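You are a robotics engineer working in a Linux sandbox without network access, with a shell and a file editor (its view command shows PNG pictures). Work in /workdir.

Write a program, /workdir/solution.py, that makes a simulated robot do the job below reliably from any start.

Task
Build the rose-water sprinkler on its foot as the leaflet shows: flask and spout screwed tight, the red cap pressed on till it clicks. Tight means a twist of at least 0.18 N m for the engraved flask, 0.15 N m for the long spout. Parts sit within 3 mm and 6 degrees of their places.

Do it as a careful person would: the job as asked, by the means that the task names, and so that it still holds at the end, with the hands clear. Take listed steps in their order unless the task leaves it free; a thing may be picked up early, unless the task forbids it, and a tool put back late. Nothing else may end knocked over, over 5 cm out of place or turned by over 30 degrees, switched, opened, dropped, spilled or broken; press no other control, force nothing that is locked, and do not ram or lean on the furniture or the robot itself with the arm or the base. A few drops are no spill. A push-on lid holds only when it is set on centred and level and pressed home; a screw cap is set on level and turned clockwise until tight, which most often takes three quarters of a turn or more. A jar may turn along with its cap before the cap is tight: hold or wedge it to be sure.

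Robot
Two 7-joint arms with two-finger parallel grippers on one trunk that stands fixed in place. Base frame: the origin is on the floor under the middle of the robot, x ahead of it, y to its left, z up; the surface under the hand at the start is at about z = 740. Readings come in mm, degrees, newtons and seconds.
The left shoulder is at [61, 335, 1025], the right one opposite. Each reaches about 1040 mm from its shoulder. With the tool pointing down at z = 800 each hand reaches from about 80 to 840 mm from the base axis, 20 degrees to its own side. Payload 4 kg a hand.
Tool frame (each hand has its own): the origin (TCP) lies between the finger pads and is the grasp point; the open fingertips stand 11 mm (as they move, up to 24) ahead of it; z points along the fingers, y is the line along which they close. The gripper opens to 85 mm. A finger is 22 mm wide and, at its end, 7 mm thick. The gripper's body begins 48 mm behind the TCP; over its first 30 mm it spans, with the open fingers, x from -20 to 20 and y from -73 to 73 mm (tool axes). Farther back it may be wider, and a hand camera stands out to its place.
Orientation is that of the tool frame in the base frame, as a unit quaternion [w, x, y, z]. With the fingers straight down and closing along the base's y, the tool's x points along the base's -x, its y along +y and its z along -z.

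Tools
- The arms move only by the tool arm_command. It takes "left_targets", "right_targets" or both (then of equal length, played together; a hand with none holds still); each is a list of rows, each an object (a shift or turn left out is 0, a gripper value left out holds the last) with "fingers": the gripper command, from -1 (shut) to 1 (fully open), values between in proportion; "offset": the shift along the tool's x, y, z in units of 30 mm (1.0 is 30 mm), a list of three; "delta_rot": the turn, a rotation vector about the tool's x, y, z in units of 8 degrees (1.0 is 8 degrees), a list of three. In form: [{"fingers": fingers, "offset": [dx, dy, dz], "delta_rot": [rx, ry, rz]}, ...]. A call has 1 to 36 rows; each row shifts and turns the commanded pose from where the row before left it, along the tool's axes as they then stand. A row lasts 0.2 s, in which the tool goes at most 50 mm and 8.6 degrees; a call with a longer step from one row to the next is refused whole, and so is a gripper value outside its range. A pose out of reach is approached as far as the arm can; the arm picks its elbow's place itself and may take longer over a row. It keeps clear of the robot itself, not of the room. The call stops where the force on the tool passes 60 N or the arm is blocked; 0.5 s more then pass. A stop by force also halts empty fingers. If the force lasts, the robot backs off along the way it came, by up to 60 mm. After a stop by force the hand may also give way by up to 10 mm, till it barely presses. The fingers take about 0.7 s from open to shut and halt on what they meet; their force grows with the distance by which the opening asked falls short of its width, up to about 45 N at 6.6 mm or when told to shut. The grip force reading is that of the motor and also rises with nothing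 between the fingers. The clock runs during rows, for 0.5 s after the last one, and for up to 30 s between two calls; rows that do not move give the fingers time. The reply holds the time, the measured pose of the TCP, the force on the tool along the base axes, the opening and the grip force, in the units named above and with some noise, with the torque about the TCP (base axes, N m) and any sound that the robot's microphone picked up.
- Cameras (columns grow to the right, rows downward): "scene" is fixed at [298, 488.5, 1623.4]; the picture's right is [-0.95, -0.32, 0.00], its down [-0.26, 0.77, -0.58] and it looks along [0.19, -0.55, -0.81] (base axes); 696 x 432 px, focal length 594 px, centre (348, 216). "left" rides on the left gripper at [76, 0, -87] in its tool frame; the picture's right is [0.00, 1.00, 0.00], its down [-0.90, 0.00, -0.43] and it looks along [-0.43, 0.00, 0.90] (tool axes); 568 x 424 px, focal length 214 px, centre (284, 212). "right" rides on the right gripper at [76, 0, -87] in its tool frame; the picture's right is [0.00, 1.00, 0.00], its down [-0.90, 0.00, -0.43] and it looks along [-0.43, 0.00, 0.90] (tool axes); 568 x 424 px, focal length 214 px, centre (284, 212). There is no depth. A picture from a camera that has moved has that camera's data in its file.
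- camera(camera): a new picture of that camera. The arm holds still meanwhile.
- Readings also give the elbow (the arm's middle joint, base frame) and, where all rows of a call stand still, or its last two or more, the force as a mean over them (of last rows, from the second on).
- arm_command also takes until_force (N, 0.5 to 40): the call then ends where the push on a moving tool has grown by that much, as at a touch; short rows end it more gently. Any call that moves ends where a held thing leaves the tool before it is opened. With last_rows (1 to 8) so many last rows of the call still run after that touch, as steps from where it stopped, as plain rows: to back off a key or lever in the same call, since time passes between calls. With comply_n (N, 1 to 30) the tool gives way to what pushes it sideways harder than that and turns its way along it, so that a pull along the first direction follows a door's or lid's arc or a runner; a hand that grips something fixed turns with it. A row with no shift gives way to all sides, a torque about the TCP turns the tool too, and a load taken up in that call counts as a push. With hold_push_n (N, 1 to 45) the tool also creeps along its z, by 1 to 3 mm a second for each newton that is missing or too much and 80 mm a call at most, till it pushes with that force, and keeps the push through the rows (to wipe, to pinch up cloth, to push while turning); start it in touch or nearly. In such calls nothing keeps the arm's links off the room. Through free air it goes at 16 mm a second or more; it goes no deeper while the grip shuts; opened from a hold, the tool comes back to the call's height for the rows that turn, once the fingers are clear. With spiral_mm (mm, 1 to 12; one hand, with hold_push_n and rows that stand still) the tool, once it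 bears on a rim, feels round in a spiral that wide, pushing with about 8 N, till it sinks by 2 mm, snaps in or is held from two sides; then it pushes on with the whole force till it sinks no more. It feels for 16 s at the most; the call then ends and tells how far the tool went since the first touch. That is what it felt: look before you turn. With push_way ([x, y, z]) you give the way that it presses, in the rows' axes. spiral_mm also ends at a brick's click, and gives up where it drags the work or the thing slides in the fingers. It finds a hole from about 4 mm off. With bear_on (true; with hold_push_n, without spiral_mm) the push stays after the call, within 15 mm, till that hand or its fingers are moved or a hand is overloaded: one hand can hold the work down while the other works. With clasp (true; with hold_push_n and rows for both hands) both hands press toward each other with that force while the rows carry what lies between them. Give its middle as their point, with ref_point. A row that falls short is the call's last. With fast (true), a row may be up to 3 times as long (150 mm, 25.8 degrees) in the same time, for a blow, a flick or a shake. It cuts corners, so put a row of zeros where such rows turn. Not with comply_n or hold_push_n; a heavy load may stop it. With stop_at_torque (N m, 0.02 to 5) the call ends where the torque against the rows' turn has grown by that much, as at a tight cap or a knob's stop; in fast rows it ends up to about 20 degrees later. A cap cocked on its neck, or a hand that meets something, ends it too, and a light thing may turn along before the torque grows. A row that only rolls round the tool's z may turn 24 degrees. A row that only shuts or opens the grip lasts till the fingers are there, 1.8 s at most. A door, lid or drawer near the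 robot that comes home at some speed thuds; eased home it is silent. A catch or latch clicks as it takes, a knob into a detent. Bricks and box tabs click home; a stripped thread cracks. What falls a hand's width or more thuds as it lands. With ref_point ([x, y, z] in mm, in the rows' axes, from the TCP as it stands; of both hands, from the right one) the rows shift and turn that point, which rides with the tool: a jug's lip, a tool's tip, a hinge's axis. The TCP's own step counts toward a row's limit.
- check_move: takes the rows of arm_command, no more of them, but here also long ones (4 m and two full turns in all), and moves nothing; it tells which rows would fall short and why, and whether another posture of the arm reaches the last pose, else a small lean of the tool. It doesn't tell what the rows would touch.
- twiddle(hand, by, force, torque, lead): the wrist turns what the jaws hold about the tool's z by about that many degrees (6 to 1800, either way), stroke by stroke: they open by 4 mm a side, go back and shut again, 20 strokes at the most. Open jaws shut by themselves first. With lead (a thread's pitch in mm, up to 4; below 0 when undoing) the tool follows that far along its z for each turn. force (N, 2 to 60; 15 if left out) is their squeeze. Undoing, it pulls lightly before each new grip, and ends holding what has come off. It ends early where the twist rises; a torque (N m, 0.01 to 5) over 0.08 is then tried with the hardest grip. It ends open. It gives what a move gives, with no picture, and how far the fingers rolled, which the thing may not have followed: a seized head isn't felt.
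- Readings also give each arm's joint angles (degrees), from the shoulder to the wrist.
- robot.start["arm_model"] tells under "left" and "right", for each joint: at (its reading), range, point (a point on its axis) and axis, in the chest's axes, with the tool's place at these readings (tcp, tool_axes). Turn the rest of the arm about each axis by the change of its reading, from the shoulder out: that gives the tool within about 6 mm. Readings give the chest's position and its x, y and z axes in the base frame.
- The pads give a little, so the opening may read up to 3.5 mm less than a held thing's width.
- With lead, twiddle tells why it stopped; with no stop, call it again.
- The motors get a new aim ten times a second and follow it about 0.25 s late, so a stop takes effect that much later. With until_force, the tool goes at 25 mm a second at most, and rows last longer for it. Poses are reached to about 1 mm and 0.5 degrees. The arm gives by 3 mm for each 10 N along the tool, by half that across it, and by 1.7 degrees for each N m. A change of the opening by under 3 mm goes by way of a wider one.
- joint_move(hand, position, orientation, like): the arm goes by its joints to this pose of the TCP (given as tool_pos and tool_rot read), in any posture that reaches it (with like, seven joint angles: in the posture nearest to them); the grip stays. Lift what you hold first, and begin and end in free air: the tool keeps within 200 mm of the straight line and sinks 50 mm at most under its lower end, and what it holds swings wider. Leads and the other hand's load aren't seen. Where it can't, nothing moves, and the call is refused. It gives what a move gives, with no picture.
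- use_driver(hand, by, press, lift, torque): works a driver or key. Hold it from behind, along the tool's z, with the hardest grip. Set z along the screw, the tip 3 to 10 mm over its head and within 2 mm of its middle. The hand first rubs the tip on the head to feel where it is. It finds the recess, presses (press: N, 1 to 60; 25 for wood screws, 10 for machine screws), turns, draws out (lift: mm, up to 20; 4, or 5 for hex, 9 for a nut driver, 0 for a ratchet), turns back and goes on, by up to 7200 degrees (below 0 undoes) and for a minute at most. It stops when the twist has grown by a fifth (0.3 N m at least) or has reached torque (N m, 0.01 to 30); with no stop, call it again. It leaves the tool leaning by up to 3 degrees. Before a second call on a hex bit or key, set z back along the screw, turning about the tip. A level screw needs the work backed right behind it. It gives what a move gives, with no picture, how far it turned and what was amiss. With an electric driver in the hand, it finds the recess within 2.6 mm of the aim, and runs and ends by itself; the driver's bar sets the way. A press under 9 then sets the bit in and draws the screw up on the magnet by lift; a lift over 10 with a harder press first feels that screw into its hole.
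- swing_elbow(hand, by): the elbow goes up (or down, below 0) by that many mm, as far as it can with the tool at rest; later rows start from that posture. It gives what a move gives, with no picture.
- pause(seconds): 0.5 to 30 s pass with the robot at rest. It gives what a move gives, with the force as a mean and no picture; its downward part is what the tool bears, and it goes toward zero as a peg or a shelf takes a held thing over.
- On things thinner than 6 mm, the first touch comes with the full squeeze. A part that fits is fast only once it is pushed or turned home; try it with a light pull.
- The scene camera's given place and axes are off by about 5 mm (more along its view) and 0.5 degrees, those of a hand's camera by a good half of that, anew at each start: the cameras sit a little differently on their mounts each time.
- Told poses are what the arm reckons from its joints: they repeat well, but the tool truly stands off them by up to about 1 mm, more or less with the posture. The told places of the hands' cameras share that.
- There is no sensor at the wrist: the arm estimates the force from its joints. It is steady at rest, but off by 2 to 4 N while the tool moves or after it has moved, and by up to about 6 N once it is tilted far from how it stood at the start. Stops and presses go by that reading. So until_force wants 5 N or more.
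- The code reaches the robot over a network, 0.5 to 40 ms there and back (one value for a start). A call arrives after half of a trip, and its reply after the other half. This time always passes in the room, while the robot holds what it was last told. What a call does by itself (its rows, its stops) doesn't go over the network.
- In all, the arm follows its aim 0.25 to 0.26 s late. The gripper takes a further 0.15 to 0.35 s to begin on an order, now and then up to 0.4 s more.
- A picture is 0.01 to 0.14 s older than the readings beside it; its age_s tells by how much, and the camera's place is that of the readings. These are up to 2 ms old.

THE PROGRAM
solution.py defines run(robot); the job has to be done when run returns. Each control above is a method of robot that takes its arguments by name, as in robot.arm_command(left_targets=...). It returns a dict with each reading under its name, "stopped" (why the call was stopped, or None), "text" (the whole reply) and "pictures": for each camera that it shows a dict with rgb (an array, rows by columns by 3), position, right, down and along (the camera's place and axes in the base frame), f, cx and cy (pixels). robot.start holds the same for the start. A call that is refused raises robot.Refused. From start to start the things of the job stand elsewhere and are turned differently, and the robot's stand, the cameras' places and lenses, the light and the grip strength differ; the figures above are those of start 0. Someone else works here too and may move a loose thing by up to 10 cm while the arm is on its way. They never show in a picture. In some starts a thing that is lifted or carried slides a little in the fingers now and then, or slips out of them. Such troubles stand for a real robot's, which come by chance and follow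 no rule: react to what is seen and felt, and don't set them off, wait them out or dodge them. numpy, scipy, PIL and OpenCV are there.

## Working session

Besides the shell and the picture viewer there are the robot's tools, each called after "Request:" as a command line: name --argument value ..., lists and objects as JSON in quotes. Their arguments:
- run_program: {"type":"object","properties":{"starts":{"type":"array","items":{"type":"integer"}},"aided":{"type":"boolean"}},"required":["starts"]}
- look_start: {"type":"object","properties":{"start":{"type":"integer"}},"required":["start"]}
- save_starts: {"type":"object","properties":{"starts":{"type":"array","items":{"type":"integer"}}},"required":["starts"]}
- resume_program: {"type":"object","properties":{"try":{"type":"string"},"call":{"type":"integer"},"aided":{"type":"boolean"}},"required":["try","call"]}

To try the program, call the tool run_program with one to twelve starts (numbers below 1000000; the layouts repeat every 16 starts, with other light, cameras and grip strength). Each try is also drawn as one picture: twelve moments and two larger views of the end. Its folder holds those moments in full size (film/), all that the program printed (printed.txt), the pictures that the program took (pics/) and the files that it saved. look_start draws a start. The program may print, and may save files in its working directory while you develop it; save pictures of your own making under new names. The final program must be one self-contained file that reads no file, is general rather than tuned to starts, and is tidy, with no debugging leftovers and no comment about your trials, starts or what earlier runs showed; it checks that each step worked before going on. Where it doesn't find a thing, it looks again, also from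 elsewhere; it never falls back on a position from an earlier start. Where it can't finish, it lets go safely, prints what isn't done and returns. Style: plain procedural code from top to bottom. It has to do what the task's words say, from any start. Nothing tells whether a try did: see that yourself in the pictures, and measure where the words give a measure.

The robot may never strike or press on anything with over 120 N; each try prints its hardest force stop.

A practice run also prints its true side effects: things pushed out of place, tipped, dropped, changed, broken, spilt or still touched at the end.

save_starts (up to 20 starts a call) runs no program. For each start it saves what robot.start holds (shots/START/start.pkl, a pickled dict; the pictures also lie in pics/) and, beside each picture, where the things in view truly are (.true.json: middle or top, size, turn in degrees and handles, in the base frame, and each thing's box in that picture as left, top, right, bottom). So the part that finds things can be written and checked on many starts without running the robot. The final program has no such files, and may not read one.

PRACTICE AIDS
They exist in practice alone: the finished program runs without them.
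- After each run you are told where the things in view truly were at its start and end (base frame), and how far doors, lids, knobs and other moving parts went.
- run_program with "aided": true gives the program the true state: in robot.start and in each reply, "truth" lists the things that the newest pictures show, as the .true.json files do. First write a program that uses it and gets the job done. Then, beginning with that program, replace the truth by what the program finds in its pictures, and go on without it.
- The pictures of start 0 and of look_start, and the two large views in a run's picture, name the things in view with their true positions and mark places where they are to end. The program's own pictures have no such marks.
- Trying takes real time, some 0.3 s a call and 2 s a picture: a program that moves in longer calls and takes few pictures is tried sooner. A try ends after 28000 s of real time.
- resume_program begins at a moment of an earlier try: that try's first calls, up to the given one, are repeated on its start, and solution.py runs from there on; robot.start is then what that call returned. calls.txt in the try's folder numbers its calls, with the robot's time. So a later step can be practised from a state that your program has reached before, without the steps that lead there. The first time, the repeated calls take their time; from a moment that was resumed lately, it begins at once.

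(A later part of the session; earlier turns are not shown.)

```bash
cd /workdir && cat src/dev.py src/c_view.py src/d_parts.py
```

```text
import pickle as _pk, os as _os
np.set_printoptions(precision=1, suppress=True, linewidth=200)
_LOG = open('log.txt', 'w')
def log(*a):
    print(*a, file=_LOG, flush=True)
_N = [0]
_T = {}
def _upd(tr):
    for t in tr or []: _T[t['name']] = t
def keep(job, hand, reply):
    _N[0] += 1
    _os.makedirs('data', exist_ok=True)
    pic = dict(reply['pictures'][hand]); pic['png'] = cv2.imencode('.png', pic.pop('rgb'))[1]
    _upd(reply.get('truth'))
    cam = job.cameras.get(hand)
    _pk.dump(dict(hand=hand, pic=pic, truth=reply.get('truth'), pose=tool_pose(job, hand), width=job.now[hand + '_width'], time=job.now['time'],
                  camera=cam, board=job.board, loose=job.loose, built=len(job.stack)), open('data/%03d.pkl' % _N[0], 'wb'))
    log('pic', _N[0], hand, 't', job.now['time'])
def begin(job):
    for h in HANDS: keep(job, h, job.robot.start)
    _upd(job.robot.start.get('truth'))
def extra(r):
    keys = ('time', '_tool_', '_force:', '_moment', '_width', '_joint angles', '_elbow', 'chest', 'joints allow', 'mean force')
    return ' | '.join(l[:150] for l in r['text'].split('\n') if not any(k in l.split(':')[0] + ':' for k in keys))
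def told(job, part, pose):
    if pose is None: return 'None'
    s = 'mid %s tilt %.0f az %.0f merit %.2f' % (pose.place + pose.axis * part.height / 2, angle_between(pose.axis, UP), np.degrees(np.arctan2(pose.axis[1], pose.axis[0])), pose.merit)
    t = _T.get(part.name)
    return s + (' TRUE %s tilt %s' % (t['centre'], t['tilt']) if t else '')
def true_hold(job, hand, part, hold):
    t = _T.get(part.name)
    if not t: return ''
    p, R = tool_pose(job, hand)
    return 'err %s tilt %s' % ((np.array(t['centre']) - p) @ R - hold.place - hold.frame[:, 2] * part.height / 2, t['tilt'])
def true_turn(job, hand, part):
    if 'truth' not in job.robot.start: return ''
    _upd(job.robot.camera(camera=hand).get('truth'))
    t = _T.get(part.name)
    return 'TRUE', t['centre'], 'yaw', t['yaw'], 'tilt', t['tilt'], 'flask yaw', _T['engraved flask']['yaw']


# ---------------------------------------------------------------- pictures

# A tone is a pixel's log(red / green), log(green / blue) and log brightness.
GAMMA = 2.2
TO_TONES = np.array([[1, 0, 1 / 3], [-1, 1, 1 / 3], [0, -1, 1 / 3]], np.float32) / GAMMA
WOOD_TONE = np.array([0.23, 0.38, 4.9], np.float32)
EDGE_WEIGHTS = np.diag([1.0, 1.0, 0.5])


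def light_of(picture, gains=1.0):
    """The picture in linear light, slightly smoothed."""
    return cv2.GaussianBlur((picture["rgb"].astype(np.float32) * np.float32(gains) + 6) ** GAMMA, (0, 0), 0.7)


def white_balance(picture):
    """Gains for red, green and blue that give the table's wood its usual tone."""
    tones = np.log(light_of(picture)).reshape(-1, 3) @ TO_TONES
    red, yellow, light = tones.T
    wood = tones[(red > 0.1) & (red < 0.42) & (yellow > np.maximum(red, 0.2)) & (yellow < 0.8) & (light > 4)]
    if len(wood) < 2000:
        return np.ones(3)
    return np.exp((WOOD_TONE - np.median(wood, axis=0)) @ np.linalg.inv(TO_TONES) / GAMMA)


def ramp(values, none, full):
    return np.clip((values - none) / (full - none), 0, 1)


def colour_maps(tones):
    """How well each pixel suits each colour of the parts, and the bare table or board."""
    red, yellow, light = np.moveaxis(tones, -1, 0)
    ground = cv2.morphologyEx(light, cv2.MORPH_OPEN, np.ones((5, 5)))
    lines = cv2.GaussianBlur(light - ground, (0, 0), 2.5)
    grey = ramp(red, 0.5, 0.38) * ramp(yellow, 0.65, 0.5) * ramp(red + yellow, -0.3, -0.1)
    dark = grey * np.maximum(ramp(ground, 4.1, 3.7), ramp(red + yellow, 0.55, 0.4) * ramp(ground, 5.0, 4.7))
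    scales = grey * ramp(ground, 5.1, 4.7) * ramp(lines, 0.06, 0.16)
    amber = ramp(yellow, 0.52, 0.7)
    brass = np.maximum(amber * ramp(red, 0.75, 0.5), ramp(light, 5.3, 5.45))
    wood = ramp(abs(red - 0.26), 0.16, 0.11) * ramp(abs(yellow - 0.4), 0.19, 0.14) * (1 - scales) * (1 - dark)
    return {"amber": amber, "brass": brass, "flutes": brass, "red": ramp(red, 0.7, 0.85) * ramp(red - yellow, 0, 0.3),
            "blue": ramp(red + yellow, 0, -0.4), "dark": dark * ramp(lines, 0.35, 0.15), "hole": ramp(light, 4.9, 4.2),
            "scales": scales, "bare": np.maximum(wood, board_red(tones) * (red < 0.8))}


def board_red(tones):
    red, yellow = tones[..., 0], tones[..., 1]
    return (red - yellow > 0.1) & (red > 0.25) & (tones[..., 2] > 3.2)


def camera_pose(view, mount=None):
    """The camera's place and axes, corrected by the shift and turn with which it sits on its mount."""
    mount = view.camera.mount if mount is None else mount
    return view.place + view.axes @ mount[:3], view.axes @ Rotation.from_rotvec(mount[3:], degrees=True).as_matrix()


def project(view, points, mount=None):
    place, axes = camera_pose(view, mount)
    local = (points - place) @ axes
    return view.centre + view.focal * local[..., :2] / np.maximum(local[..., 2:], 1.0)


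def sample(image, pixels):
    """The image's values at a table of pixel places; zero outside it."""
    pixels = np.clip(np.atleast_2d(pixels), -9, 9999).astype(np.float32)
    values = cv2.remap(image, pixels.reshape(-1, *pixels.shape[-2:]), None, cv2.INTER_LINEAR)
    return values.reshape(pixels.shape[:-1] + image.shape[2:])


def laid_flat(view, image, heights):
    """An image of the view as it lies on the height map's cells at those heights."""
    return sample(image.astype(np.float32), project(view, np.dstack([map_places(), np.zeros(MAP_SHAPE) + heights])))


def new_view(job, hand, picture):
    """A hand camera's picture with its tones and a mask of what the hand does not hide."""
    view = SimpleNamespace(camera=job.cameras[hand], place=np.array(picture["position"], float), focal=picture["f"],
                           axes=np.array([picture["right"], picture["down"], picture["along"]], float).T,
                           centre=np.array([picture["cx"], picture["cy"]]) - 0.5)
    view.light = light_of(picture, view.camera.gains)
    view.tones = np.log(view.light) @ TO_TONES
    view.colours = colour_maps(view.tones)
    view.open = np.zeros(view.tones.shape[:2], np.float32)
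    view.open[2:-2, 2:-2] = 1
    place, axes = tool_pose(job, hand)
    half = job.now[hand + "_width"] / 2
    tip = tip_reach(2 * half)
    boxes = [[(-12, 12), (half, half + 9), (tip + 1, tip - 38)], [(-18, 18), (half - 4, half + 30), (tip - 40, -62)],
             [(-20, 20), (0, 75), (-48, -95)]]
    for box in boxes:
        for side in (1, -1):
            pixels = project(view, place + box_points(*box, 200) * [1, side, 1] @ axes.T)
            cv2.fillConvexPoly(view.open, cv2.convexHull(np.rint(pixels).astype(np.int32)), 0)
    return view


def find_edges(view, points, tangents, reach, weights, inlaid=None):
    """Seeks the strongest change of tone across a model's outline, near each of its points.

    Returns the edges' pixels, the outline's normals there and the edges' strengths. With one row of
    weights only a rise of that mix of tones toward the outline's right counts. At inlaid points the
    edge is the first bright line from the left.
    """
    pixels = project(view, points)
    along = unit(project(view, points + 0.1 * tangents) - pixels)
    normals = along[:, ::-1] * [-1, 1]
    offsets = np.arange(-reach - 1.5, reach + 1.6, 0.5)
    lines = pixels[:, None] + offsets[:, None] * normals[:, None]
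    light = sum(sample(view.light, lines + shift * along[:, None]) for shift in (-1, 0, 1)) + 1
    if inlaid is not None:
        light[inlaid] = np.maximum.accumulate(light[inlaid], axis=1)
    change = (light[:, 4:] - light[:, :-4]) / light.mean(1, keepdims=True) @ TO_TONES @ np.transpose(weights)
    change = np.maximum(change[..., 0], 0) if len(weights) == 1 else np.linalg.norm(change, axis=-1)
    free = sample(view.open, lines) > 0.99
    peaks = (change[:, 1:-1] >= change[:, :-2]) & (change[:, 1:-1] > change[:, 2:]) & free[:, :-6] & free[:, 6:]
    merit = peaks * np.sqrt(change[:, 1:-1]) * np.exp(-0.5 * (offsets[3:-3] / reach) ** 2)
    rows, best = np.arange(len(pixels)), merit.argmax(1)
    before, peak, after = (change[rows, best + k] for k in range(3))
    shift = offsets[best + 3] + np.clip(0.25 * (after - before) / np.maximum(2 * peak - before - after, 1e-6), -0.5, 0.5)
    return pixels + shift[:, None] * normals, normals, peak * (merit[rows, best] > 0) * free[:, len(offsets) // 2]


# ---------------------------------------------------------------- the board and the cameras' mounts

def search_board(views):
    """The pose of the red board with the socket in it, roughly; None if the views do not show it."""
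    votes = sum(laid_flat(view, view.open * (2.0 * board_red(view.tones) - 1), BOARD_Z) for view in views)
    inner, outer, socket = (cv2.boxFilter(np.clip(votes, -1, 1), -1, tuple(int(2 * h / MAP_CELL) | 1 for h in half[::-1]),
                                          normalize=False, borderType=cv2.BORDER_CONSTANT)
                            for half in (RED_HALF, RED_HALF + 40, (42, 42)))
    match = (2 * inner - outer - 4 * socket) / (4 * RED_HALF.prod() / MAP_CELL ** 2)
    cell = np.unravel_index(match.argmax(), MAP_SHAPE)
    return np.append(map_places()[cell], np.zeros(3)) if match[cell] > 0.6 and socket[cell] < 0 else None


def board_frame(board):
    """The middle of the board's top and its axes; a board's pose is its x, y and rotation vector."""
    return np.array([board[0], board[1], BOARD_Z]), Rotation.from_rotvec(board[2:], degrees=True).as_matrix()


def board_outline(eye):
    """Points and tangents along which the red of the board ends as seen from the eye, all in the board's frame."""
    rim = np.array([[1, 1], [1, -1], [-1, -1], [-1, 1]]) * RED_HALF
    socket = turn(UP, np.arange(0, 360, 60))[:, :2, 0] * SOCKET_RADIUS
    points, tangents = [], []
    for corners, count in ((rim, 24), (socket, 10)):
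        for a, b in zip(corners, np.roll(corners, -1, 0)):
            far_wall = corners is socket and (eye[:2] - a) @ (a + b) < 0
            points.append(np.c_[a + np.linspace(0.08, 0.92, count)[:, None] * (b - a), np.full(count, SOCKET_HEIGHT * far_wall)])
            tangents.append(np.tile(np.append(unit(b - a), 0), (count, 1)))
    return np.vstack(points), np.vstack(tangents)


def fit_board(views, board, reaches, calibrate=False):
    """Fits the board's pose to its edges in the views of one camera, and that camera's mount too if asked.

    Returns the pose and how many of the edge points agree with it, for each view.
    """
    camera, start, tilt = views[0].camera, board, 0.5 if calibrate else 0.02
    for reach in reaches:
        middle, axes = board_frame(board)
        found = []
        for view in views:
            points, tangents = board_outline((camera_pose(view)[0] - middle) @ axes)
            pixels, normals, strength = find_edges(view, middle + points @ axes.T, tangents @ axes.T, reach, [[1, -1, 0]])
            keep = (strength > 0.1) & board_red(sample(view.tones, pixels + 3 * normals))
            trust = np.where(np.linalg.norm(points, axis=1) < 60, 1.0, 0.5)
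            found.append((view, points[keep], pixels[keep], (normals * trust[:, None])[keep]))

        def misses(values):
            middle, axes = board_frame(values[:5])
            mount = values[5:] if calibrate else camera.mount
            errors = [np.sum((project(view, middle + points @ axes.T, mount) - pixels) * normals, 1)
                      for view, points, pixels, normals in found]
            return np.concatenate(errors + [(values[:5] - start) / [50, 50, tilt, tilt, 20], mount / [10, 10, 10, 1, 1, 1]])

        fit = least_squares(misses, np.append(board, camera.mount if calibrate else []), loss="cauchy", f_scale=reach / 8)
        board = fit.x[:5]
        if calibrate:
            camera.mount = fit.x[5:]
    fit_board.last = (fit.fun[:-11], found)  #DEV
    return board, np.sum(abs(fit.fun[:-11]) < 0.5) / len(views)


# ---------------------------------------------------------------- finding the parts

def frame_about(axis, toward):
    """Rows x, y, z of a frame whose z is the axis and whose x leans toward the given direction."""
    side = unit(np.cross(axis, toward) + [1e-6, 2e-6, 0])
    return np.array([np.cross(side, axis), side, axis])


def radius_at(part, heights):
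    side = part.profile[np.argmax(part.profile[:, 0] > 0) - 1:]
    return np.interp(heights, side[:, 0], side[:, 1], left=0, right=0)


def part_points(part, step=9.0):
    """Points over a part's surface, in its own frame."""
    lengths = np.append(0, np.cumsum(np.linalg.norm(np.diff(part.profile, axis=0), axis=1)))
    along = np.union1d(lengths, np.arange(0, lengths[-1], step))
    heights, radii = (np.interp(along, lengths, column)[:, None, None] for column in part.profile.T)
    return (radii * turn(UP, np.arange(0, 360, 15))[:, :, 0] + heights * UP).reshape(-1, 3)


def unhidden(part, points, eye):
    """Which points of a part, in its own frame, the part does not hide from the eye."""
    steps = points[:, None] + np.geomspace(2, 90, 24)[:, None] * unit(eye - points)[:, None]
    return (np.linalg.norm(steps[..., :2], axis=-1) > radius_at(part, steps[..., 2]) - 0.3).all(1)


def seen_shape(part, pose, view):
    """What shows of a part: its outline and colour borders as points and tangents, and its faces.

    The faces come as points, the areas that they stand for in the picture, and their colours.
    """
    eye = camera_pose(view)[0] - pose.place
    frame = frame_about(pose.axis, eye)
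    eye = frame @ eye
    z, r = part.profile.T
    dz, dr = np.diff(z), np.diff(r)
    angles = np.arange(0, 360, 10)
    outward = turn(UP, angles)[:, :, 0]
    facing = dz[:, None] * (outward @ eye - r[:-1, None]) - (dr * (eye[2] - z[:-1]))[:, None]
    front = facing > 0
    vague, scales = np.isin(part.colours, ("flutes", "scales")), part.colours == "scales"
    border = (part.colours[1:] != part.colours[:-1])[:, None] & front[1:] & front[:-1]
    ridge = ((dz[1:] * dr[:-1] > dr[1:] * dz[:-1]) & ~(vague[1:] & vague[:-1]))[:, None] & (front[1:] != front[:-1])
    k, j = np.nonzero((border | ridge) & (np.arange(36) % np.ceil(12 / r[1:-1, None]) == 0))
    points = [r[k + 1, None] * outward[j] + z[k + 1, None] * UP]
    tangents = [np.cross(UP, outward[j]) * np.where(scales[k], 1, -1)[:, None]]
    inlaid = (scales[k] | scales[k + 1]) & border[k, j]
    for k in np.nonzero(front.any(1) & ~front.all(1) & ~vague)[0]:
        grazing = np.degrees(np.arccos(np.clip((r[k] + dr[k] * (eye[2] - z[k]) / dz[k]) / eye[0], -1, 1)))
        count = int(np.hypot(dz[k], dr[k]) / 2.5 + 0.6)
        for out in turn(UP, [grazing, -grazing])[:, :, 0]:
            along = dr[k] * out + dz[k] * UP
            points.append(r[k] * out + z[k] * UP + (np.arange(count)[:, None] + 0.5) / max(count, 1) * along)
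            tangents.append(np.tile(unit(along), (count, 1)))
    points, tangents = np.vstack(points), np.vstack(tangents)
    inlaid, shown = np.pad(inlaid, (0, len(points) - len(inlaid))), unhidden(part, points, eye)
    k, j = np.nonzero(front)
    share = 0.2 + 0.3 * (j % 3)
    faces = (r[k] + share * dr[k])[:, None] * outward[j] + (z[k] + share * dz[k])[:, None] * UP
    areas = facing[k, j] * (r[k] + share * dr[k]) * unhidden(part, faces, eye)
    return SimpleNamespace(points=points[shown] @ frame, tangents=tangents[shown] @ frame, inlaid=inlaid[shown],
                           faces=faces @ frame, areas=areas, colours=part.colours[k])


def fit_pose(part, pose, views, reaches, sway, rise):
    """Draws a part's pose onto the edges in the views.

    sway and rise are how far its axis may be expected to turn and its height to change.
    """
    first, middle = pose, part.core
    prior = np.diag(3 / np.array([50, 50, rise, sway, sway]))
    for reach in reaches:
        across = frame_about(pose.axis, UP)[:2]
        rows, errors, counts = [], [], []
        for view in views:
            shape = seen_shape(part, pose, view)
            points = pose.place + shape.points
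            edges, normals, strength = find_edges(view, points, shape.tangents, reach, EDGE_WEIGHTS, shape.inlaid)
            pixels, lever = project(view, points), shape.points - middle * pose.axis
            moves = list(np.eye(3)) + [np.cross(np.radians(a), lever) for a in across]
            slopes = np.stack([np.sum((project(view, points + 0.1 * m) - pixels) * normals, 1) * 10 for m in moves], 1)
            trust = ramp(strength, 0.04, 0.25)
            rows.append(np.c_[slopes, trust])
            errors.append(np.sum((edges - pixels) * normals, 1))
            counts.append(sample(view.open, pixels) > 0.99)
        (slopes, trust), errors = np.hsplit(np.vstack(rows), [5]), np.concatenate(errors)
        drift = pose.place + middle * pose.axis - first.place - middle * first.axis
        wanted = -prior @ np.append(drift, np.degrees(across @ np.cross(first.axis, pose.axis)))
        step = np.zeros(5)
        for scale in (reach, reach / 2, reach / 4, reach / 4):
            weights = np.sqrt(trust[:, 0]) / (1 + ((errors - slopes @ step) / scale) ** 2)
            step = np.linalg.lstsq(np.vstack([slopes * weights[:, None], prior]), np.append(errors * weights, wanted), rcond=None)[0]
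        axis = Rotation.from_rotvec(step[3:] @ across, degrees=True).apply(pose.axis)
        pose = SimpleNamespace(place=pose.place + step[:3] + middle * (pose.axis - axis), axis=axis)
    pose.support = np.sum(trust[:, 0] * np.exp(-(errors - slopes @ step) ** 2)) / max(np.concatenate(counts).sum(), 20)
    return pose


def outline_match(part, pose, view, way):
    """How well a part's outline lies on edges of its colours in the view, counting most what a shift along the way would move."""
    shape = seen_shape(part, pose, view)
    points = pose.place + shape.points
    edges, normals, strength = find_edges(view, points, shape.tangents, 2, EDGE_WEIGHTS, shape.inlaid)
    pixels = project(view, points)
    coloured = np.max([sample(view.colours[name], pixels + side * normals) for name in part.marks for side in (-2.5, 2.5)], axis=0)
    weights = abs(np.sum((project(view, points + way) - pixels) * normals, 1)) + 1e-6
    return np.average(coloured * ramp(strength, 0.04, 0.25) * np.exp(-np.sum((edges - pixels) ** 2, 1) / 1.5), weights=weights)


def colour_match(part, pose, views):
    """How well the views show the part's colours where that pose puts them, from 0 to 1."""
    matched, total = 0.0, 0.0
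    for view in views:
        shape = seen_shape(part, pose, view)
        pixels = project(view, pose.place + shape.faces)
        shares = shape.areas / shape.areas.sum() * sample(view.open, pixels)
        for colour in set(shape.colours):
            area = shares * (shape.colours == colour)
            weight = np.sqrt(area.sum())
            matched += area @ sample(view.colours[colour], pixels) / max(weight, 1e-6)
            total += weight
    return matched / max(total, 0.8)


def ground(job, places):
    """The height of the table, the board or its socket under places."""
    middle, axes = board_frame(job.board)
    local = (places[..., :2] - middle[:2]) @ axes[:2, :2]
    socket = abs(local @ turn(UP, [30, 90, 150])[:, :2, 0].T).max(-1) < SOCKET_RADIUS * np.cos(np.pi / 6)
    return np.where((abs(local) < BOARD_HALF).all(-1), BOARD_Z + SOCKET_HEIGHT * socket, TABLE_Z)


def likely_places(job, part, views):
    """Where patches of the part's colours and size show with bare ground round them, the best first."""
    heights = ground(job, map_places()) + part.core
    layers = sum(laid_flat(view, np.dstack([np.max([view.colours[name] for name in part.marks], 0), view.colours[part.marks[0]],
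                                            view.colours["bare"], view.open]) * view.open[..., None], heights) for view in views)
    inner, middle, outer = (cv2.filter2D(layers, -1, area / area.sum()) for area in map(disc, part.radius + np.array([0, 12, 45])))
    inner, middle, outer = (means / (means[..., 3:] + 0.2) for means in (inner, middle, outer))
    merit = (np.minimum(inner[..., 0], 4 * inner[..., 1]) - 0.4 * middle[..., 0]) * (outer[..., 2] + 0.3)
    offsets = map_places() - job.board[:2]
    merit /= 1 + np.linalg.norm(np.maximum(abs(offsets) - BOARD_HALF - 100, 0), axis=-1) / 100
    for place in [job.board] + job.ruled_out:
        merit[np.linalg.norm(map_places() - place[:2], axis=-1) < 36] = 0
    places = []
    while merit.max() > 0.15 and len(places) < 4:
        cell = np.unravel_index(merit.argmax(), MAP_SHAPE)
        places.append(np.append(map_places()[cell], heights[cell]))
        log('   peak', part.name, places[-1], '%.2f' % merit.max())  #DEV
        merit[np.linalg.norm(map_places() - places[-1][:2], axis=-1) < part.radius + 12] = 0
    return places


def showing(views, point):
    """Those of the views that show a point, the nearest first."""
    views = [view for view in views if sample(view.open, project(view, point))[0] > 0.99]
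    return sorted(views, key=lambda view: np.linalg.norm(view.place - point))


def judged(part, pose, views):
    pose.merit = colour_match(part, pose, views) * pose.support
    return pose


def core_of(part, pose):
    return pose.place + part.core * pose.axis


def rested(job, part, core):
    """How a part that is the right way up rests with its core over a place; a flat one may lean down a step."""
    if part.height > part.radius:
        return SimpleNamespace(place=np.append(core[:2], ground(job, core)), axis=UP)
    around = turn(UP, np.arange(0, 360, 5))[:, :, 0]
    downhill = -unit((ground(job, core + around * (part.radius + 4)) - ground(job, core)) @ around)
    frames = turn(np.cross(UP, downhill), np.arange(0, 56, 2))
    points = (part_points(part, 1.0) - part.core * UP) @ frames.transpose(0, 2, 1)
    heights = (ground(job, core + points) - points[..., 2]).max(1)
    best = heights.argmin() if heights.min() < heights[0] - 0.8 else 0
    axis = frames[best, :, 2]
    return SimpleNamespace(place=np.append(core[:2], heights[best]) - part.core * axis, axis=axis)


def shows_flutes(pose, views):
    """Whether the top face of the cup in that pose is ribbed, as only its underside is."""
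    around = turn(pose.axis, np.arange(0, 360, 3.75)) @ frame_about(pose.axis, UP)[0]
    points = pose.place + (CUP.height - 2) * pose.axis + np.array([13, 15, 17])[:, None, None] * around
    ribs = [abs(np.fft.rfft(sample(view.tones[..., 2], project(view, points))))[:, CUP_FLUTES].mean() / len(around) for view in views]
    log('   ribs', np.array(ribs) * 1000)  #DEV
    return np.mean(ribs) > 0.005


def locate(job, part, views):
    """The pose, standing or fallen, that best explains a loose part in the views; None if none does."""
    found = []
    for core in likely_places(job, part, views):
        near = showing(views, core)[:3]
        if not near:
            continue
        reaches = np.maximum(np.array([9, 7, 5, 3, 2, 1, 1]) * near[0].focal / np.linalg.norm(near[0].place - core), 2).round()
        standing = rested(job, part, core)
        for some in (reaches[:3], reaches[2:]):
            fitted = fit_pose(part, standing, near, some, 0.5, 2)
            standing = rested(job, part, core_of(part, fitted))
        standing.merit = 1.15 * judged(part, fitted, near).merit
        if part is CUP and shows_flutes(standing, near):
            standing.place, standing.axis = standing.place + part.height * standing.axis, -standing.axis
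        axes = [turn(UP, yaw) @ turn([0, 1, 0], lean) @ UP for lean in part.leans
                for yaw in np.arange(0, 360 if lean < 180 else 1, min(45, 700 / part.height))]
        guesses = sorted((SimpleNamespace(place=core - part.core * axis, axis=axis) for axis in axes),
                         key=lambda guess: -colour_match(part, guess, near))
        fallen = [judged(part, fit_pose(part, guess, near, reaches, 15, 4), near) for guess in guesses[:3]]
        found += [standing] + [pose for pose in fallen if pose.axis[2] < 0.6]
        log('   fits', ['%.0f:%.2f' % (angle_between(f.axis, UP), f.merit) for f in [standing] + fallen])  #DEV
    best = max(found, key=lambda pose: pose.merit, default=None)
    return best if best and best.merit > 0.2 else None
```

```bash
cd /workdir && cat src/e_look.py
```

```text
# ---------------------------------------------------------------- what stands where

def stack_pose(job, height):
    """The pose of a part that stands over the foot, at that height above the board."""
    middle, axes = board_frame(job.board)
    return SimpleNamespace(place=middle + height * axes[:, 2], axis=axes[:, 2])


def part_heights(part, pose, step=3.0):
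    """A height map of one part alone."""
    along = np.arange(0, part.height + 0.1, part.height / np.ceil(part.height / step))
    centres, radii = pose.place + along[:, None] * pose.axis, radius_at(part, along)
    tops = centres[:, 2] + radii * np.linalg.norm(pose.axis[:2])
    heights = np.zeros(MAP_SHAPE, np.float32)
    for i in np.argsort(tops):
        row, column = np.rint((centres[i, :2] - MAP_CORNER) / MAP_CELL).astype(int)
        cv2.circle(heights, (int(column), int(row)), int(radii[i] / MAP_CELL + 0.7), tops[i], -1)
    return heights


def clutter_heights(job, known):
    """Heights to allow for wherever the table has not been seen bare; beyond the board they rise like the leaflet."""
    ahead = map_places()[..., 0] - job.board[0]
    covered = (job.bare < 0.5) & (ground(job, map_places()) == TABLE_Z) & (ahead > -BOARD_HALF[0])
    covered &= cv2.dilate(known, disc(10)) == 0
    covered = cv2.morphologyEx(covered.astype(np.uint8), cv2.MORPH_OPEN, disc(7))
    covered = cv2.erode(cv2.dilate(covered, disc(40)), disc(36))
    depth = MAP_CELL * np.cumsum(covered * (ahead > BOARD_HALF[0]), axis=0)
    return TABLE_Z + covered * np.minimum(65 + 1.8 * depth, 275)


def height_maps(job, without=None, stack=True):
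    """Widened height maps of all that stands on the table, less one loose part. A part that is not loose may be on the stack."""
    middle, axes = board_frame(job.board)
    loose = {part.name: part_heights(part, job.loose[part.name]) for part in PARTS if part.name in job.loose}
    layers = [ground(job, map_places()), clutter_heights(job, sum(loose.values(), np.zeros(MAP_SHAPE)))]
    layers += [heights for name, heights in loose.items() if without is None or name != without.name]
    layers += [part_heights(PEG, SimpleNamespace(place=middle + axes[:, :2] @ place, axis=UP)) for place in PEG_PLACES]
    layers += [part_heights(part, stack_pose(job, part.seat + part.proud)) for part in job.stack if stack and part.name not in loose]
    return widened(np.max(layers, axis=0))


def pose_costs(job, hand, places, axes, maps, points, lift=0.0, loaded_at=None):
    """How awkward each tool pose is, when reached from lift above; infinite if out of reach or not clear of things.

    loaded_at gives the joint angles from which a part is carried there; these are not to change much.
    """
    arm = job.arms[hand]
    joints, costs = postures(arm, places, axes, np.array(job.now[hand + "_joint angles"] if loaded_at is None else loaded_at))
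    if loaded_at is not None:
        costs += np.sum(((joints - loaded_at) / [50, 50, 50, 70, 50, 70, 120]) ** 2, axis=1)
    if lift:
        costs += postures(arm, places + lift * UP, axes, joints)[1] / 2
    wrists = places - arm.hand * axes[..., 2]
    costs[(wrists[:, 1] * arm.side < -150) | (np.linalg.norm(wrists[:, :2], axis=1) < 260)] = np.inf
    possible = np.isfinite(costs)
    margins = clearance(maps, points, places[possible], axes[possible])
    costs[possible] += np.where(margins > 0, 24 / np.maximum(margins, 1), np.inf)
    return costs


# ---------------------------------------------------------------- looking

def take_view(job, hand):
    reply = job.robot.camera(camera=hand)  #DEV
    keep(job, hand, reply)  #DEV
    return new_view(job, hand, reply["pictures"][hand])  #DEV
    return new_view(job, hand, job.robot.camera(camera=hand)["pictures"][hand])


def note_bare(job, views):
    for view in views:
        job.bare = np.maximum(job.bare, laid_flat(view, view.colours["bare"] * view.open, ground(job, map_places())))


def go_empty(job, hand, place, axes):
    return travel(job, hand, np.array(place, float), axes, height_maps(job), hand_points(85))


def park(job, hand):
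    side = job.arms[hand].side
    place = np.array([330, side * 470, 1020])
    return np.linalg.norm(tool_pose(job, hand)[0] - place) < 20 or go_empty(job, hand, place, tool_axes(side * 60))


def work_with(job, hand):
    """Gets the other hand out of the way, and takes the board's pose as this hand's camera has it."""
    parked = park(job, other_hand(hand))
    job.board = job.cameras[hand].board
    return parked


def other_hand(hand):
    return HANDS[1 - HANDS.index(hand)]


def views_from(job, hand, stations):
    """Views from stations over the board: how far ahead of the foot, how far to the hand's side, how high, and the yaw."""
    side, views = job.arms[hand].side, []
    if job.now[hand + "_width"] < 80:
        set_fingers(job, hand, 85)
    for ahead, aside, height, yaw in stations:
        place = np.append(job.board[:2] + [ahead, side * aside], BOARD_Z + height)
        axes = tool_axes(side * yaw)
        if go_empty(job, hand, raised(job.arms[hand], place, axes, 0), axes):
            views.append(take_view(job, hand))
            note_bare(job, views[-1:])
    return views


def note_parts(job, views, parts):
    """Notes where the views show those loose parts; a faint sight does not replace a better one."""
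    for part in parts:
        pose = locate(job, part, views) if views else None
        if pose and (part.name not in job.loose or pose.merit > min(job.loose[part.name].merit, 0.45)):
            job.loose[part.name] = pose
        log('noted', part.name, told(job, part, pose))  #DEV


def find_board(job):
    """Finds the board roughly, in the start's pictures or else from other places."""
    views = []
    for hand in HANDS:
        picture = job.robot.start["pictures"][hand]
        job.cameras[hand] = SimpleNamespace(mount=np.zeros(6), gains=white_balance(picture))
        views.append(new_view(job, hand, picture))
    job.board = search_board(views)
    for ahead, aside in ((420, 150), (320, 260), (520, 200)):
        if job.board is not None:
            break
        for hand in HANDS:
            move(job, hand, np.array([ahead, job.arms[hand].side * aside, 1080.0]))
            views.append(take_view(job, hand))
        job.board = search_board(views[-4:])
    if job.board is None:
        return False
    note_bare(job, views)
    for camera in job.cameras.values():
        camera.board = job.board
    return True


def survey(job, hand):
    """Looks over the hand's side of the table, and learns from the socket how its camera sits."""
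    if not work_with(job, hand):
        return False
    wide = views_from(job, hand, SURVEY_STATIONS[0])
    for extra in (0, 40, 80):
        close = views_from(job, hand, [(0, 0, height, yaw + extra) for height, yaw in ((233, 20), (133, 20), (133, 140), (133, 260))])
        if len(close) < 3:
            continue
        job.cameras[hand].mount = np.zeros(6)
        board, agreeing = fit_board(close, job.board, (14, 8, 4, 2, 2), calibrate=True)
        log('calibrated', hand, board, agreeing, job.cameras[hand].mount)  #DEV
        if agreeing > 45:
            job.board = job.cameras[hand].board = board
            note_parts(job, wide + close, PARTS)
            return True
    return False


def refit_board(job, hand, view):
    """Takes the board's pose anew from one view, if the view shows enough of it."""
    for reaches in ((4, 2), (24, 12, 6, 3, 2)):
        board, agreeing = fit_board([view], job.board, reaches)
        log('   board', board - job.board, agreeing)  #DEV
        if agreeing > 30:
            job.board = job.cameras[hand].board = board
            return


def look_closely(job, hand, part):
    """Two views of a loose part from near by, from well different sides."""
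    core, views, yaws = core_of(part, job.loose[part.name]), [], []
    if job.now[hand + "_width"] < 80:
        set_fingers(job, hand, 85)
    choices = np.array([(yaw, pitch, distance) for yaw in range(0, 360, 15) for pitch in (0, -20, 20)
                        for distance in (90, 120, 150, 190)], float)
    axes = np.array([tool_axes(yaw, pitch) for yaw, pitch, _ in choices])
    places = core + 20 * UP - 25 * axes[..., 0] - choices[:, 2:] * axes[..., 2]
    maps, points = height_maps(job), hand_points(85)
    for _ in range(4):
        costs = pose_costs(job, hand, places, axes, maps, points + [0, 0, 0, 15]) + choices[:, 2] / 20 + abs(choices[:, 1]) / 8
        for yaw in yaws:
            costs += np.maximum(110 - abs((choices[:, 0] - yaw + 180) % 360 - 180), 0) / 10
        best = costs.argmin()
        if len(views) == 2 or not np.isfinite(costs[best]):
            break
        yaws.append(choices[best, 0])
        if travel(job, hand, places[best], axes[best], maps, points):
            views.append(take_view(job, hand))
    note_bare(job, views)
    return views


def search(job, part, attempt):
    """Looks over the whole table for a part, from other places at each attempt."""
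    for hand in HANDS:
        if work_with(job, hand):
            note_parts(job, views_from(job, hand, SURVEY_STATIONS[attempt % len(SURVEY_STATIONS)]), [part])
    job.ruled_out = []
    return part.name in job.loose


def confirm(job, hand, part):
    """Looks closely at a loose part. True once it is seen well, at the place that was looked at."""
    for _ in range(3):
        views = look_closely(job, hand, part)
        expected = core_of(part, job.loose.pop(part.name))
        pose = locate(job, part, views) if views else None
        log('close', part.name, len(views), told(job, part, pose))  #DEV
        if pose is None:
            break
        job.loose[part.name] = pose
        if pose.merit > 0.38 and np.linalg.norm(core_of(part, pose) - expected) < 40:
            note_parts(job, views, PARTS[len(job.stack) - 1:])
            return True
    job.loose.pop(part.name, None)
    job.ruled_out = [expected]
    return False


def seen_on_stack(job, hand, part, height):
    """Whether a look from above shows the part upright on the stack, at that height over the board."""
    axes = np.array([tool_axes(yaw) for yaw in range(0, 360, 15)])
    places = stack_pose(job, height + part.height + 45).place - 20 * axes[..., 0]
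    if job.now[hand + "_width"] < 60:
        set_fingers(job, hand, 85)
    maps = height_maps(job)
    for _ in range(2):
        costs = pose_costs(job, hand, places, axes, maps, hand_points(85))
        best = costs.argmin()
        if np.isfinite(costs[best]) and travel(job, hand, places[best], axes[best], maps, hand_points(85)):
            view = take_view(job, hand)
            refit_board(job, hand, view)
            wanted = stack_pose(job, height)
            pose = judged(part, fit_pose(part, wanted, [view], (6, 4, 2, 2), 2, 1), [view])
            miss = np.linalg.norm(core_of(part, pose) - core_of(part, wanted))
            log('on stack', part.name, 'miss %.1f' % miss, told(job, part, pose))  #DEV
            if pose.merit > 0.25 and miss < 4 and not (part is CUP and shows_flutes(pose, [view])):
                return True
        apart = angle_between(axes[..., 0], axes[best, :, 0]) > 80
        places, axes = places[apart], axes[apart]
    return False
```

```bash
cd /workdir && cat src/f_handle.py
```

```text
# ---------------------------------------------------------------- choosing grips

# A hold is a part's place and frame in the tool's frame. Goals are places and frames that a part may be taken to.

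def new_hold(part, slant, bite, aside=0.0, waist=None):
    """The part slanted about the closing line, with its waist bite behind the fingertips and aside of their middle."""
    frame = turn([0, 1, 0], slant) @ DOWN
    contact = np.array([aside, 0, tip_reach(part.width) - bite])
    return SimpleNamespace(place=contact - (waist or part.waist) * frame[:, 2], frame=frame)


def tool_poses(hold, places, frames):
    """Where the tool is when the part in that hold has those places and frames."""
    axes = frames @ hold.frame.T
    return places - axes @ hold.place, axes


def loaded_points(part, hold):
    """Points over the hand and the part that it holds, which may touch the ground."""
    points = hold.place + part_points(part) @ hold.frame.T
    return np.vstack([hand_points(part.width + 16, part.width), np.c_[points, np.full(len(points), -1.0)]])


def stack_goals(job, part):
    frames = board_frame(job.board)[1] @ turn(UP, np.arange(0, 360, 15))
    places = np.tile(stack_pose(job, part.seat).place, (len(frames), 1))
    return SimpleNamespace(places=places, frames=frames, costs=np.zeros(len(frames)), lift=35, on_stack=True)


def board_goals(job, part, leans):
    """Ways to set a part down on the board at one of those leans."""
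    middle, axes = board_frame(job.board)
    spots = middle + [axes[:, :2] @ (x, y) for x in (-70, -20, 30, 70) for y in range(-210, 211, 60) if np.hypot(x, y) > 110]
    frames = np.array([turn(UP, yaw) @ turn([0, 1, 0], lean) for yaw in range(0, 360, 20) for lean in leans])
    bases = -part.core * frames[:, :, 2]
    bases[:, 2] = -(frames[:, 2] @ part_points(part).T).min(1)
    ways = np.linalg.norm(spots - job.loose[part.name].place, axis=1)
    costs = (ways[:, None] / 150 + np.tile(np.abs(leans) * (2 / part.steady + 0.1), 18)).ravel()
    return SimpleNamespace(places=(spots[:, None] + bases).reshape(-1, 3), frames=np.tile(frames, (len(spots), 1, 1)),
                           costs=costs, lift=20, on_stack=False)


def standing_goals(job, part):
    return board_goals(job, part, np.array([0, -1, 1, -0.5, 0.5]) * part.steady)


def lying_goals(job, hand, part, maps):
    """Ways to lay a part down so that the hand can come at it from its top end."""
    lean = 115 if part is FLASK else 90
    goals = board_goals(job, part, [lean, -lean])
    points = hand_points(part.width + 16, part.width)
    holds = [new_hold(part, slant, part.bite * 0.7) for slant in (lean - 58, 58 - lean)]
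    goals.costs += np.min([pose_costs(job, hand, *tool_poses(hold, goals.places, goals.frames @ turn(UP, spin)), maps, points, 40)
                           for hold in holds for spin in (0.0, 180.0)], axis=0) - goals.costs.min()
    return goals


def goal_costs(job, hand, part, hold, goals, maps, joints):
    """How awkward it is to take the part in that hold to each of the goals, from those joint angles."""
    places, axes = tool_poses(hold, goals.places, goals.frames)
    pitches = angle_between(axes[..., 2], -UP)
    costs = np.where(pitches < (100 if goals.on_stack else 72), goals.costs + (pitches / 30) ** 2, np.inf)
    possible = np.isfinite(costs)
    if possible.any():
        costs[possible] += pose_costs(job, hand, places[possible], axes[possible], maps, loaded_points(part, hold), goals.lift, joints)
    return costs


def grips_on(job, hand, part, pose):
    """The holds in which the hand can take the loose part, each with the best tool pose for it and its cost."""
    upright = pose.axis[2] > 0.99
    frames = frame_about(pose.axis, UP + [1e-3, 0, 0]).T @ turn(UP, np.arange(0, 360, 15 if abs(pose.axis[2]) > 0.7 else 180))
    maps, points, grips = height_maps(job, without=part), hand_points(part.width + 16, part.width), []
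    for slant in range(-30, 31, 10) if upright else range(-180, 180, 6):
        for share, aside in [(share, aside) for share in (1, 0.7, 0.45) for aside in (0, -5, 5)]:
            hold = new_hold(part, slant, part.bite * share, aside)
            places, axes = tool_poses(hold, pose.place, frames)
            pitches = angle_between(axes[..., 2], -UP)
            places, axes, pitches = (values[pitches < 70] for values in (places, axes, pitches))
            if len(places):
                costs = pose_costs(job, hand, places, axes, maps, points, approach_height(part, pose))
                costs += (pitches / 30) ** 2 + 5 * (1 - share) + abs(aside) / 3 + upright * abs(slant) / 5
                costs += sum(5 * np.maximum(np.sum(axes * missed, axis=(1, 2)) / 2 - 0.5, 0) ** 3 for missed in job.missed_grips)
                best = costs.argmin()
                grips.append(SimpleNamespace(hold=hold, place=places[best], axes=axes[best], cost=costs[best]))
    return [grip for grip in grips if np.isfinite(grip.cost)]


def approach_height(part, pose):
    """How far above its grip the hand is clear of the part."""
    return max((part.height - part.waist) * pose.axis[2], 0) + part.radius * np.linalg.norm(pose.axis[:2]) + part.bite + 20


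def plan_grip(job, hand, part):
    """The best grip on a loose part and the goals to take it to; None if there is none.

    An upright part, or the spout, goes straight to the stack. Any other is first stood up on the board,
    and where that can't be done in one go it is first laid down turned round.
    """
    pose = job.loose[part.name]
    grips, maps = grips_on(job, hand, part, pose), height_maps(job, without=part, stack=False)
    direct = pose.axis[2] > 0.99 or part is SPOUT
    for stage in range(1 if direct else 2):
        goals = stack_goals(job, part) if direct else lying_goals(job, hand, part, maps) if stage else standing_goals(job, part)
        grips.sort(key=lambda grip: grip.cost + (angle_between((goals.frames @ grip.hold.frame.T)[..., 2], -UP).min() / 30) ** 2)
        totals = []
        for grip in grips[:60]:
            joints = postures(job.arms[hand], grip.place[None], grip.axes[None], np.array(job.now[hand + "_joint angles"]))[0][0]
            totals.append(grip.cost + goal_costs(job, hand, part, grip.hold, goals, maps, joints).min())
            if np.isfinite(totals).sum() == 8:
                break
        log('plan', part.name, hand, 'stage', stage, 'grips', len(grips), np.array(totals)[:12])  #DEV
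        if np.isfinite(totals).any():
            return grips[np.argmin(totals)], goals
    return None


# ---------------------------------------------------------------- handling the parts

def holding(job, hand, part):
    return job.now[hand + "_width"] > 0.4 * part.width


def held_pose(job, hand, hold):
    place, axes = tool_pose(job, hand)
    return SimpleNamespace(place=place + axes @ hold.place, axis=axes @ hold.frame[:, 2])


def rise(job, hand, height):
    place, axes = job.aim[hand] or tool_pose(job, hand)
    return move(job, hand, place + height * UP, axes, step=20)


def let_go(job, hand, part, pose):
    """Opens the fingers and lifts them clear of the part in that pose."""
    set_fingers(job, hand, part.width + 16)
    rise(job, hand, approach_height(part, pose))


def correct_hold(job, hand, part, hold, view, way, shifts):
    """Shifts the hold along a way in the base frame to where the view shows the part's outline best."""
    pose, unmasked = held_pose(job, hand, hold), SimpleNamespace(**{**vars(view), "open": np.ones_like(view.open)})
    matches = [outline_match(part, SimpleNamespace(place=pose.place + shift * way, axis=pose.axis), unmasked, way) for shift in shifts]
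    shift = shifts[np.argmax(matches / (1 + (shifts / 14) ** 2))]
    hold.place = hold.place + shift * way @ tool_pose(job, hand)[1]
    log('hold', part.name, 'shift %.1f match %.2f' % (shift, max(matches)), 'now', hold.place, hold.frame[:, 2] * 57.3, 'true', true_hold(job, hand, part, hold), 'w', job.now[hand + '_width'])  #DEV


def pick_up(job, hand, part, grip):
    """Grips the loose part and lifts it. True if the fingers shut on it."""
    pose = job.loose[part.name]
    set_fingers(job, hand, part.width + 16)
    over = grip.place + approach_height(part, pose) * UP
    if travel(job, hand, over, grip.axes, height_maps(job), hand_points(part.width + 16)):
        move(job, hand, grip.place, grip.axes, step=5, until_force=8)
        if tool_pose(job, hand)[0][2] < grip.place[2] + 2.5 and abs(set_fingers(job, hand, 0) - part.width) < 5:
            log('gripped', part.name, job.now[hand + '_width'], job.now[hand + '_finger_force'], 'pitch %.0f' % angle_between(grip.axes[:, 2], -UP), job.now['time'])  #DEV
            correct_hold(job, hand, part, grip.hold, take_view(job, hand), unit(np.cross(UP, grip.axes[:, 1])), np.arange(-8, 8, 0.4))
            rise(job, hand, 30)
            return True
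        log('missed', part.name, tool_pose(job, hand)[0] - grip.place, job.now[hand + '_width'], job.now['stopped'])  #DEV
        let_go(job, hand, part, pose)
    job.missed_grips.append(grip.axes)
    return False


def carry(job, hand, part, hold, goals):
    """Carries the held part to just over one of the best goals, low and gently if it can. True if it is still held there."""
    costs = goal_costs(job, hand, part, hold, goals, height_maps(job, without=part, stack=not goals.on_stack),
                       job.now[hand + "_joint angles"])
    best = [i for i in costs.argsort()[:16] if np.isfinite(costs[i])]
    if not best or not holding(job, hand, part):
        return False
    maps, points = height_maps(job, without=part), loaded_points(part, hold)
    ends = list(zip(*tool_poses(hold, goals.places[best] + goals.lift * UP, goals.frames[best])))
    ways = [low_way(job, hand, place, axes, maps, points) for place, axes in ends]
    cost, way = ways[np.argmin(costs[best] + [cost for cost, _ in ways])]
    log('carry', part.name, 'way cost %.1f' % cost, 'top', max([p[2] for p, _ in way], default=0), 'to', way[-1][0] if way else None)  #DEV
    arrived = bool(way) and follow(job, hand, way, 18)
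    for place, axes in ends:
        if arrived or not holding(job, hand, part):
            break
        arrived = travel(job, hand, place, axes, maps, points)
    return arrived and holding(job, hand, part)


def put_down(job, hand, part, hold, goals):
    """Sets the held part down on the board at one of the goals, or else right where it is, and notes where to look for it."""
    carry(job, hand, part, hold, goals)
    if holding(job, hand, part):
        place, axes = tool_pose(job, hand)
        move(job, hand, place + (TABLE_Z - core_of(part, held_pose(job, hand, hold))[2]) * UP, axes, step=2.5, until_force=6)
    pose = held_pose(job, hand, hold)
    log('put down' if holding(job, hand, part) else 'LOST', part.name, pose, job.now['stopped'], extra(job.now))  #DEV
    job.loose[part.name] = pose if holding(job, hand, part) else rested(job, part, core_of(part, pose))
    job.loose[part.name].merit = 0
    if np.linalg.norm(core_of(part, pose)[:2] - job.board[:2]) < 40:
        del job.loose[part.name]
    let_go(job, hand, part, pose)


def find_stud(job, hand, part, view):
    """Where the view shows the top of the stud that a part goes onto."""
    refit_board(job, hand, view)
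    bearer = {RING.name: FLASK, SPOUT.name: FLASK, CAP.name: SPOUT}.get(part.name)
    stud = stack_pose(job, part.stud).place
    if bearer is None:
        return stud
    pose = fit_pose(bearer, stack_pose(job, bearer.seat), [view], (6, 4, 3, 2, 2), 0.5, 0.2)
    seen = pose.place + bearer.height * pose.axis
    log('   stud', (seen - stud) @ tool_pose(job, hand)[1], '%.2f' % pose.support)  #DEV
    return seen if pose.support > 0.3 and np.linalg.norm(seen - stud) < 5 else stud


def set_on(job, hand, part, hold):
    """Lowers the held part onto its stud and keeps hold of it; where it meets the rim, it tries a little aside. True if it went on."""
    if not carry(job, hand, part, hold, stack_goals(job, part)):
        return False
    hover, axes = job.aim[hand]
    across = np.array([unit(np.cross(UP, axes[:, 1])), axes[:, 1]])
    depth = part.stud - part.seat - part.proud
    for aside in TRIES_ASIDE:
        view = take_view(job, hand)
        correct_hold(job, hand, part, hold, view, -UP, np.arange(-6, 14, 0.4))
        touch = find_stud(job, hand, part, view) + aside @ across - axes @ hold.place
        move(job, hand, touch + 4 * UP, axes, step=10)
        move(job, hand, touch - (depth + 5) * UP, axes, step=2.5, until_force=6)
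        log('lowered', part.name, aside, 'above rest %.1f' % (tool_pose(job, hand)[0][2] - touch[2] + depth), job.now[hand + '_force'], job.clicked, job.now['stopped'] is not None)  #DEV
        if holding(job, hand, part) and tool_pose(job, hand)[0][2] < touch[2] - max(depth / 2, depth - 5):
            return True
        if not move(job, hand, hover, axes, step=10) or not holding(job, hand, part):
            break
    return False


def press(job, hand, force):
    send(job, hand, [{}] * 5, hold_push_n=force, push_way=(-UP @ tool_pose(job, hand)[1]).tolist())
    log('press', force, tool_pose(job, hand)[0], job.now[hand + '_force'], extra(job.now))  #DEV


def deliver(job, hand, part, hold, goals):
    """Takes the held part to the goals and lets go. What does not go onto its stud is stood on the board."""
    job.clicked = False
    if goals.on_stack and set_on(job, hand, part, hold):
        if part is CAP and not job.clicked:
            press(job, hand, 13)
        del job.loose[part.name]
        let_go(job, hand, part, stack_pose(job, part.seat))
    else:
        put_down(job, hand, part, hold, standing_goals(job, part) if goals.on_stack else goals)


# ---------------------------------------------------------------- fastening the parts

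def reach_on_stack(job, hand, part, hold, opening, spin=0):
    """Brings the hand with that opening to a hold on a part of the stack, so that it can turn by spin from there."""
    goals, points, maps = stack_goals(job, part), hand_points(opening), height_maps(job, stack=False)
    places, axes = tool_poses(hold, goals.places, goals.frames)
    lift = max(BOARD_Z + part.seat + part.height + 50 - places[0, 2], 20)
    costs = pose_costs(job, hand, places, axes, maps, points, lift)
    costs += pose_costs(job, hand, *tool_poses(hold, goals.places, turn(UP, spin) @ goals.frames), maps, points)
    best = costs.argmin()
    set_fingers(job, hand, opening)
    if not np.isfinite(costs[best]) or not travel(job, hand, places[best] + lift * UP, axes[best], height_maps(job), points):
        return False
    move(job, hand, places[best], axes[best], step=5, until_force=8)
    if tool_pose(job, hand)[0][2] < places[best, 2] + 2.5:
        return True
    rise(job, hand, lift)
    return False


def twiddle(job, hand, way, torque):
    """Turns what is between the jaws, clockwise or back, till something stops it. Returns how far, and what stopped it."""
    turned, job.aim[hand] = 0, None
    for _ in range(3):
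        try:
            job.now = job.robot.twiddle(hand=hand, by=way * 1500, force=20, torque=torque, lead=way * THREAD_PITCH)
        except job.robot.Refused:
            break
        turned += abs(job.now["fingers rolled"])
        log('twiddle', tool_pose(job, hand)[0], job.now[hand + '_width'], extra(job.now))  #DEV
        if job.now["stopped"]:
            return turned, job.now["stopped"]
    return turned, ""


def screw_down(job, hand, part):
    """Screws the part that was set on down to its seat. True if it ran the length of its thread and came tight.

    Otherwise it is undone and set on anew.
    """
    hold = new_hold(part, 0, part.bite)
    if not reach_on_stack(job, hand, part, new_hold(part, 0, part.bite, waist=part.waist + part.proud), part.width + 16):
        return False
    turned, stop = twiddle(job, hand, 1, part.torque)
    log('   turned', part.name, turned, true_turn(job, hand, part))  #DEV
    tight = "twist" in stop and turned > 0.75 * THREAD_TURN
    if not tight and "come off" in twiddle(job, hand, -1, 0.6)[1]:
        job.loose[part.name] = held_pose(job, hand, hold)
        set_fingers(job, hand, 0)
        rise(job, hand, 30)
        deliver(job, hand, part, hold, stack_goals(job, part))
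    else:
        let_go(job, hand, part, stack_pose(job, part.seat))
    return tight


def tighten_spout(job, hand):
    """Gives the spout its last turn by its wide base, as the fingers slip on its thin stem. True if they had it by the base."""
    if not reach_on_stack(job, hand, SPOUT, new_hold(SPOUT, 40, 7, waist=17), 45, -40):
        return False
    gripped = abs(set_fingers(job, hand, 0) - 2 * SPOUT.radius) < 3
    log('bulb', job.now[hand + '_width'], job.now[hand + '_finger_force'])  #DEV
    if gripped:
        rows = [{"delta_rot": list(-UP @ tool_pose(job, hand)[1] / 2)}] * 10
        turned = send(job, hand, rows, ref_point=[0, 0, tip_reach(SPOUT.width) - 7], stop_at_torque=0.6) or "torque" in job.now["stopped"]
        log('   stroke', job.now[hand + '_moment'], job.now[hand + '_force'], extra(job.now))  #DEV
    set_fingers(job, hand, 45)
    log('   turned', true_turn(job, hand, SPOUT))  #DEV
    rise(job, hand, SPOUT.height + 15)
    return gripped and turned


def press_cap(job, hand):
    """Presses on the cap with the shut fingertips. True if it clicked."""
    if reach_on_stack(job, hand, CAP, new_hold(CAP, 0, -3, waist=CAP.height + CAP.proud), 0):
        press(job, hand, 22)
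        rise(job, hand, 40)
    return job.clicked


def fit_part(job, part):
    """Finds a loose part, takes it to the stack and fastens it there. True once it is fast and seen in its place."""
    hand, swap, fast, job.missed_grips = HANDS[0], False, part in (CUP, RING), []
    for attempt in range(20):
        if part.name in job.loose:
            hand = HANDS[int(job.loose[part.name].place[1] < 0) ^ swap]
            if not work_with(job, hand) or not confirm(job, hand, part):
                continue
            plan = plan_grip(job, hand, part)
            swap = plan is None and not swap
            if plan and pick_up(job, hand, part, plan[0]):
                deliver(job, hand, part, plan[0].hold, plan[1])
                fast = part in (CUP, RING) or part is CAP and job.clicked
        elif not work_with(job, hand) or not seen_on_stack(job, hand, part, part.seat + (0 if fast else part.proud)):
            search(job, part, attempt)
        elif fast:
            return True
        elif part is CAP:
            fast = press_cap(job, hand)
        else:
            fast = screw_down(job, hand, part) and (part is FLASK or tighten_spout(job, hand))
    return False


def run(robot):
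    job = SimpleNamespace(robot=robot, now=robot.start, aim=dict.fromkeys(HANDS), cameras={}, board=None,
                          arms={hand: read_arm(robot.start, hand) for hand in HANDS}, bare=np.zeros(MAP_SHAPE, np.float32),
                          loose={}, ruled_out=[], missed_grips=[], stack=[FOOT], clicked=False)
    missing = list(PARTS)
    begin(job)  #DEV
    if find_board(job):
        if all(survey(job, hand) for hand in HANDS):
            for part in PARTS:
                log('=====', part.name, job.now['time'])  #DEV
                job.stack.append(part)
                if not fit_part(job, part):
                    break
                missing.remove(part)
        for hand in HANDS:
            park(job, hand)
    print("Not fitted: " + ", ".join(part.name for part in missing) if missing else "The sprinkler is built.")
```

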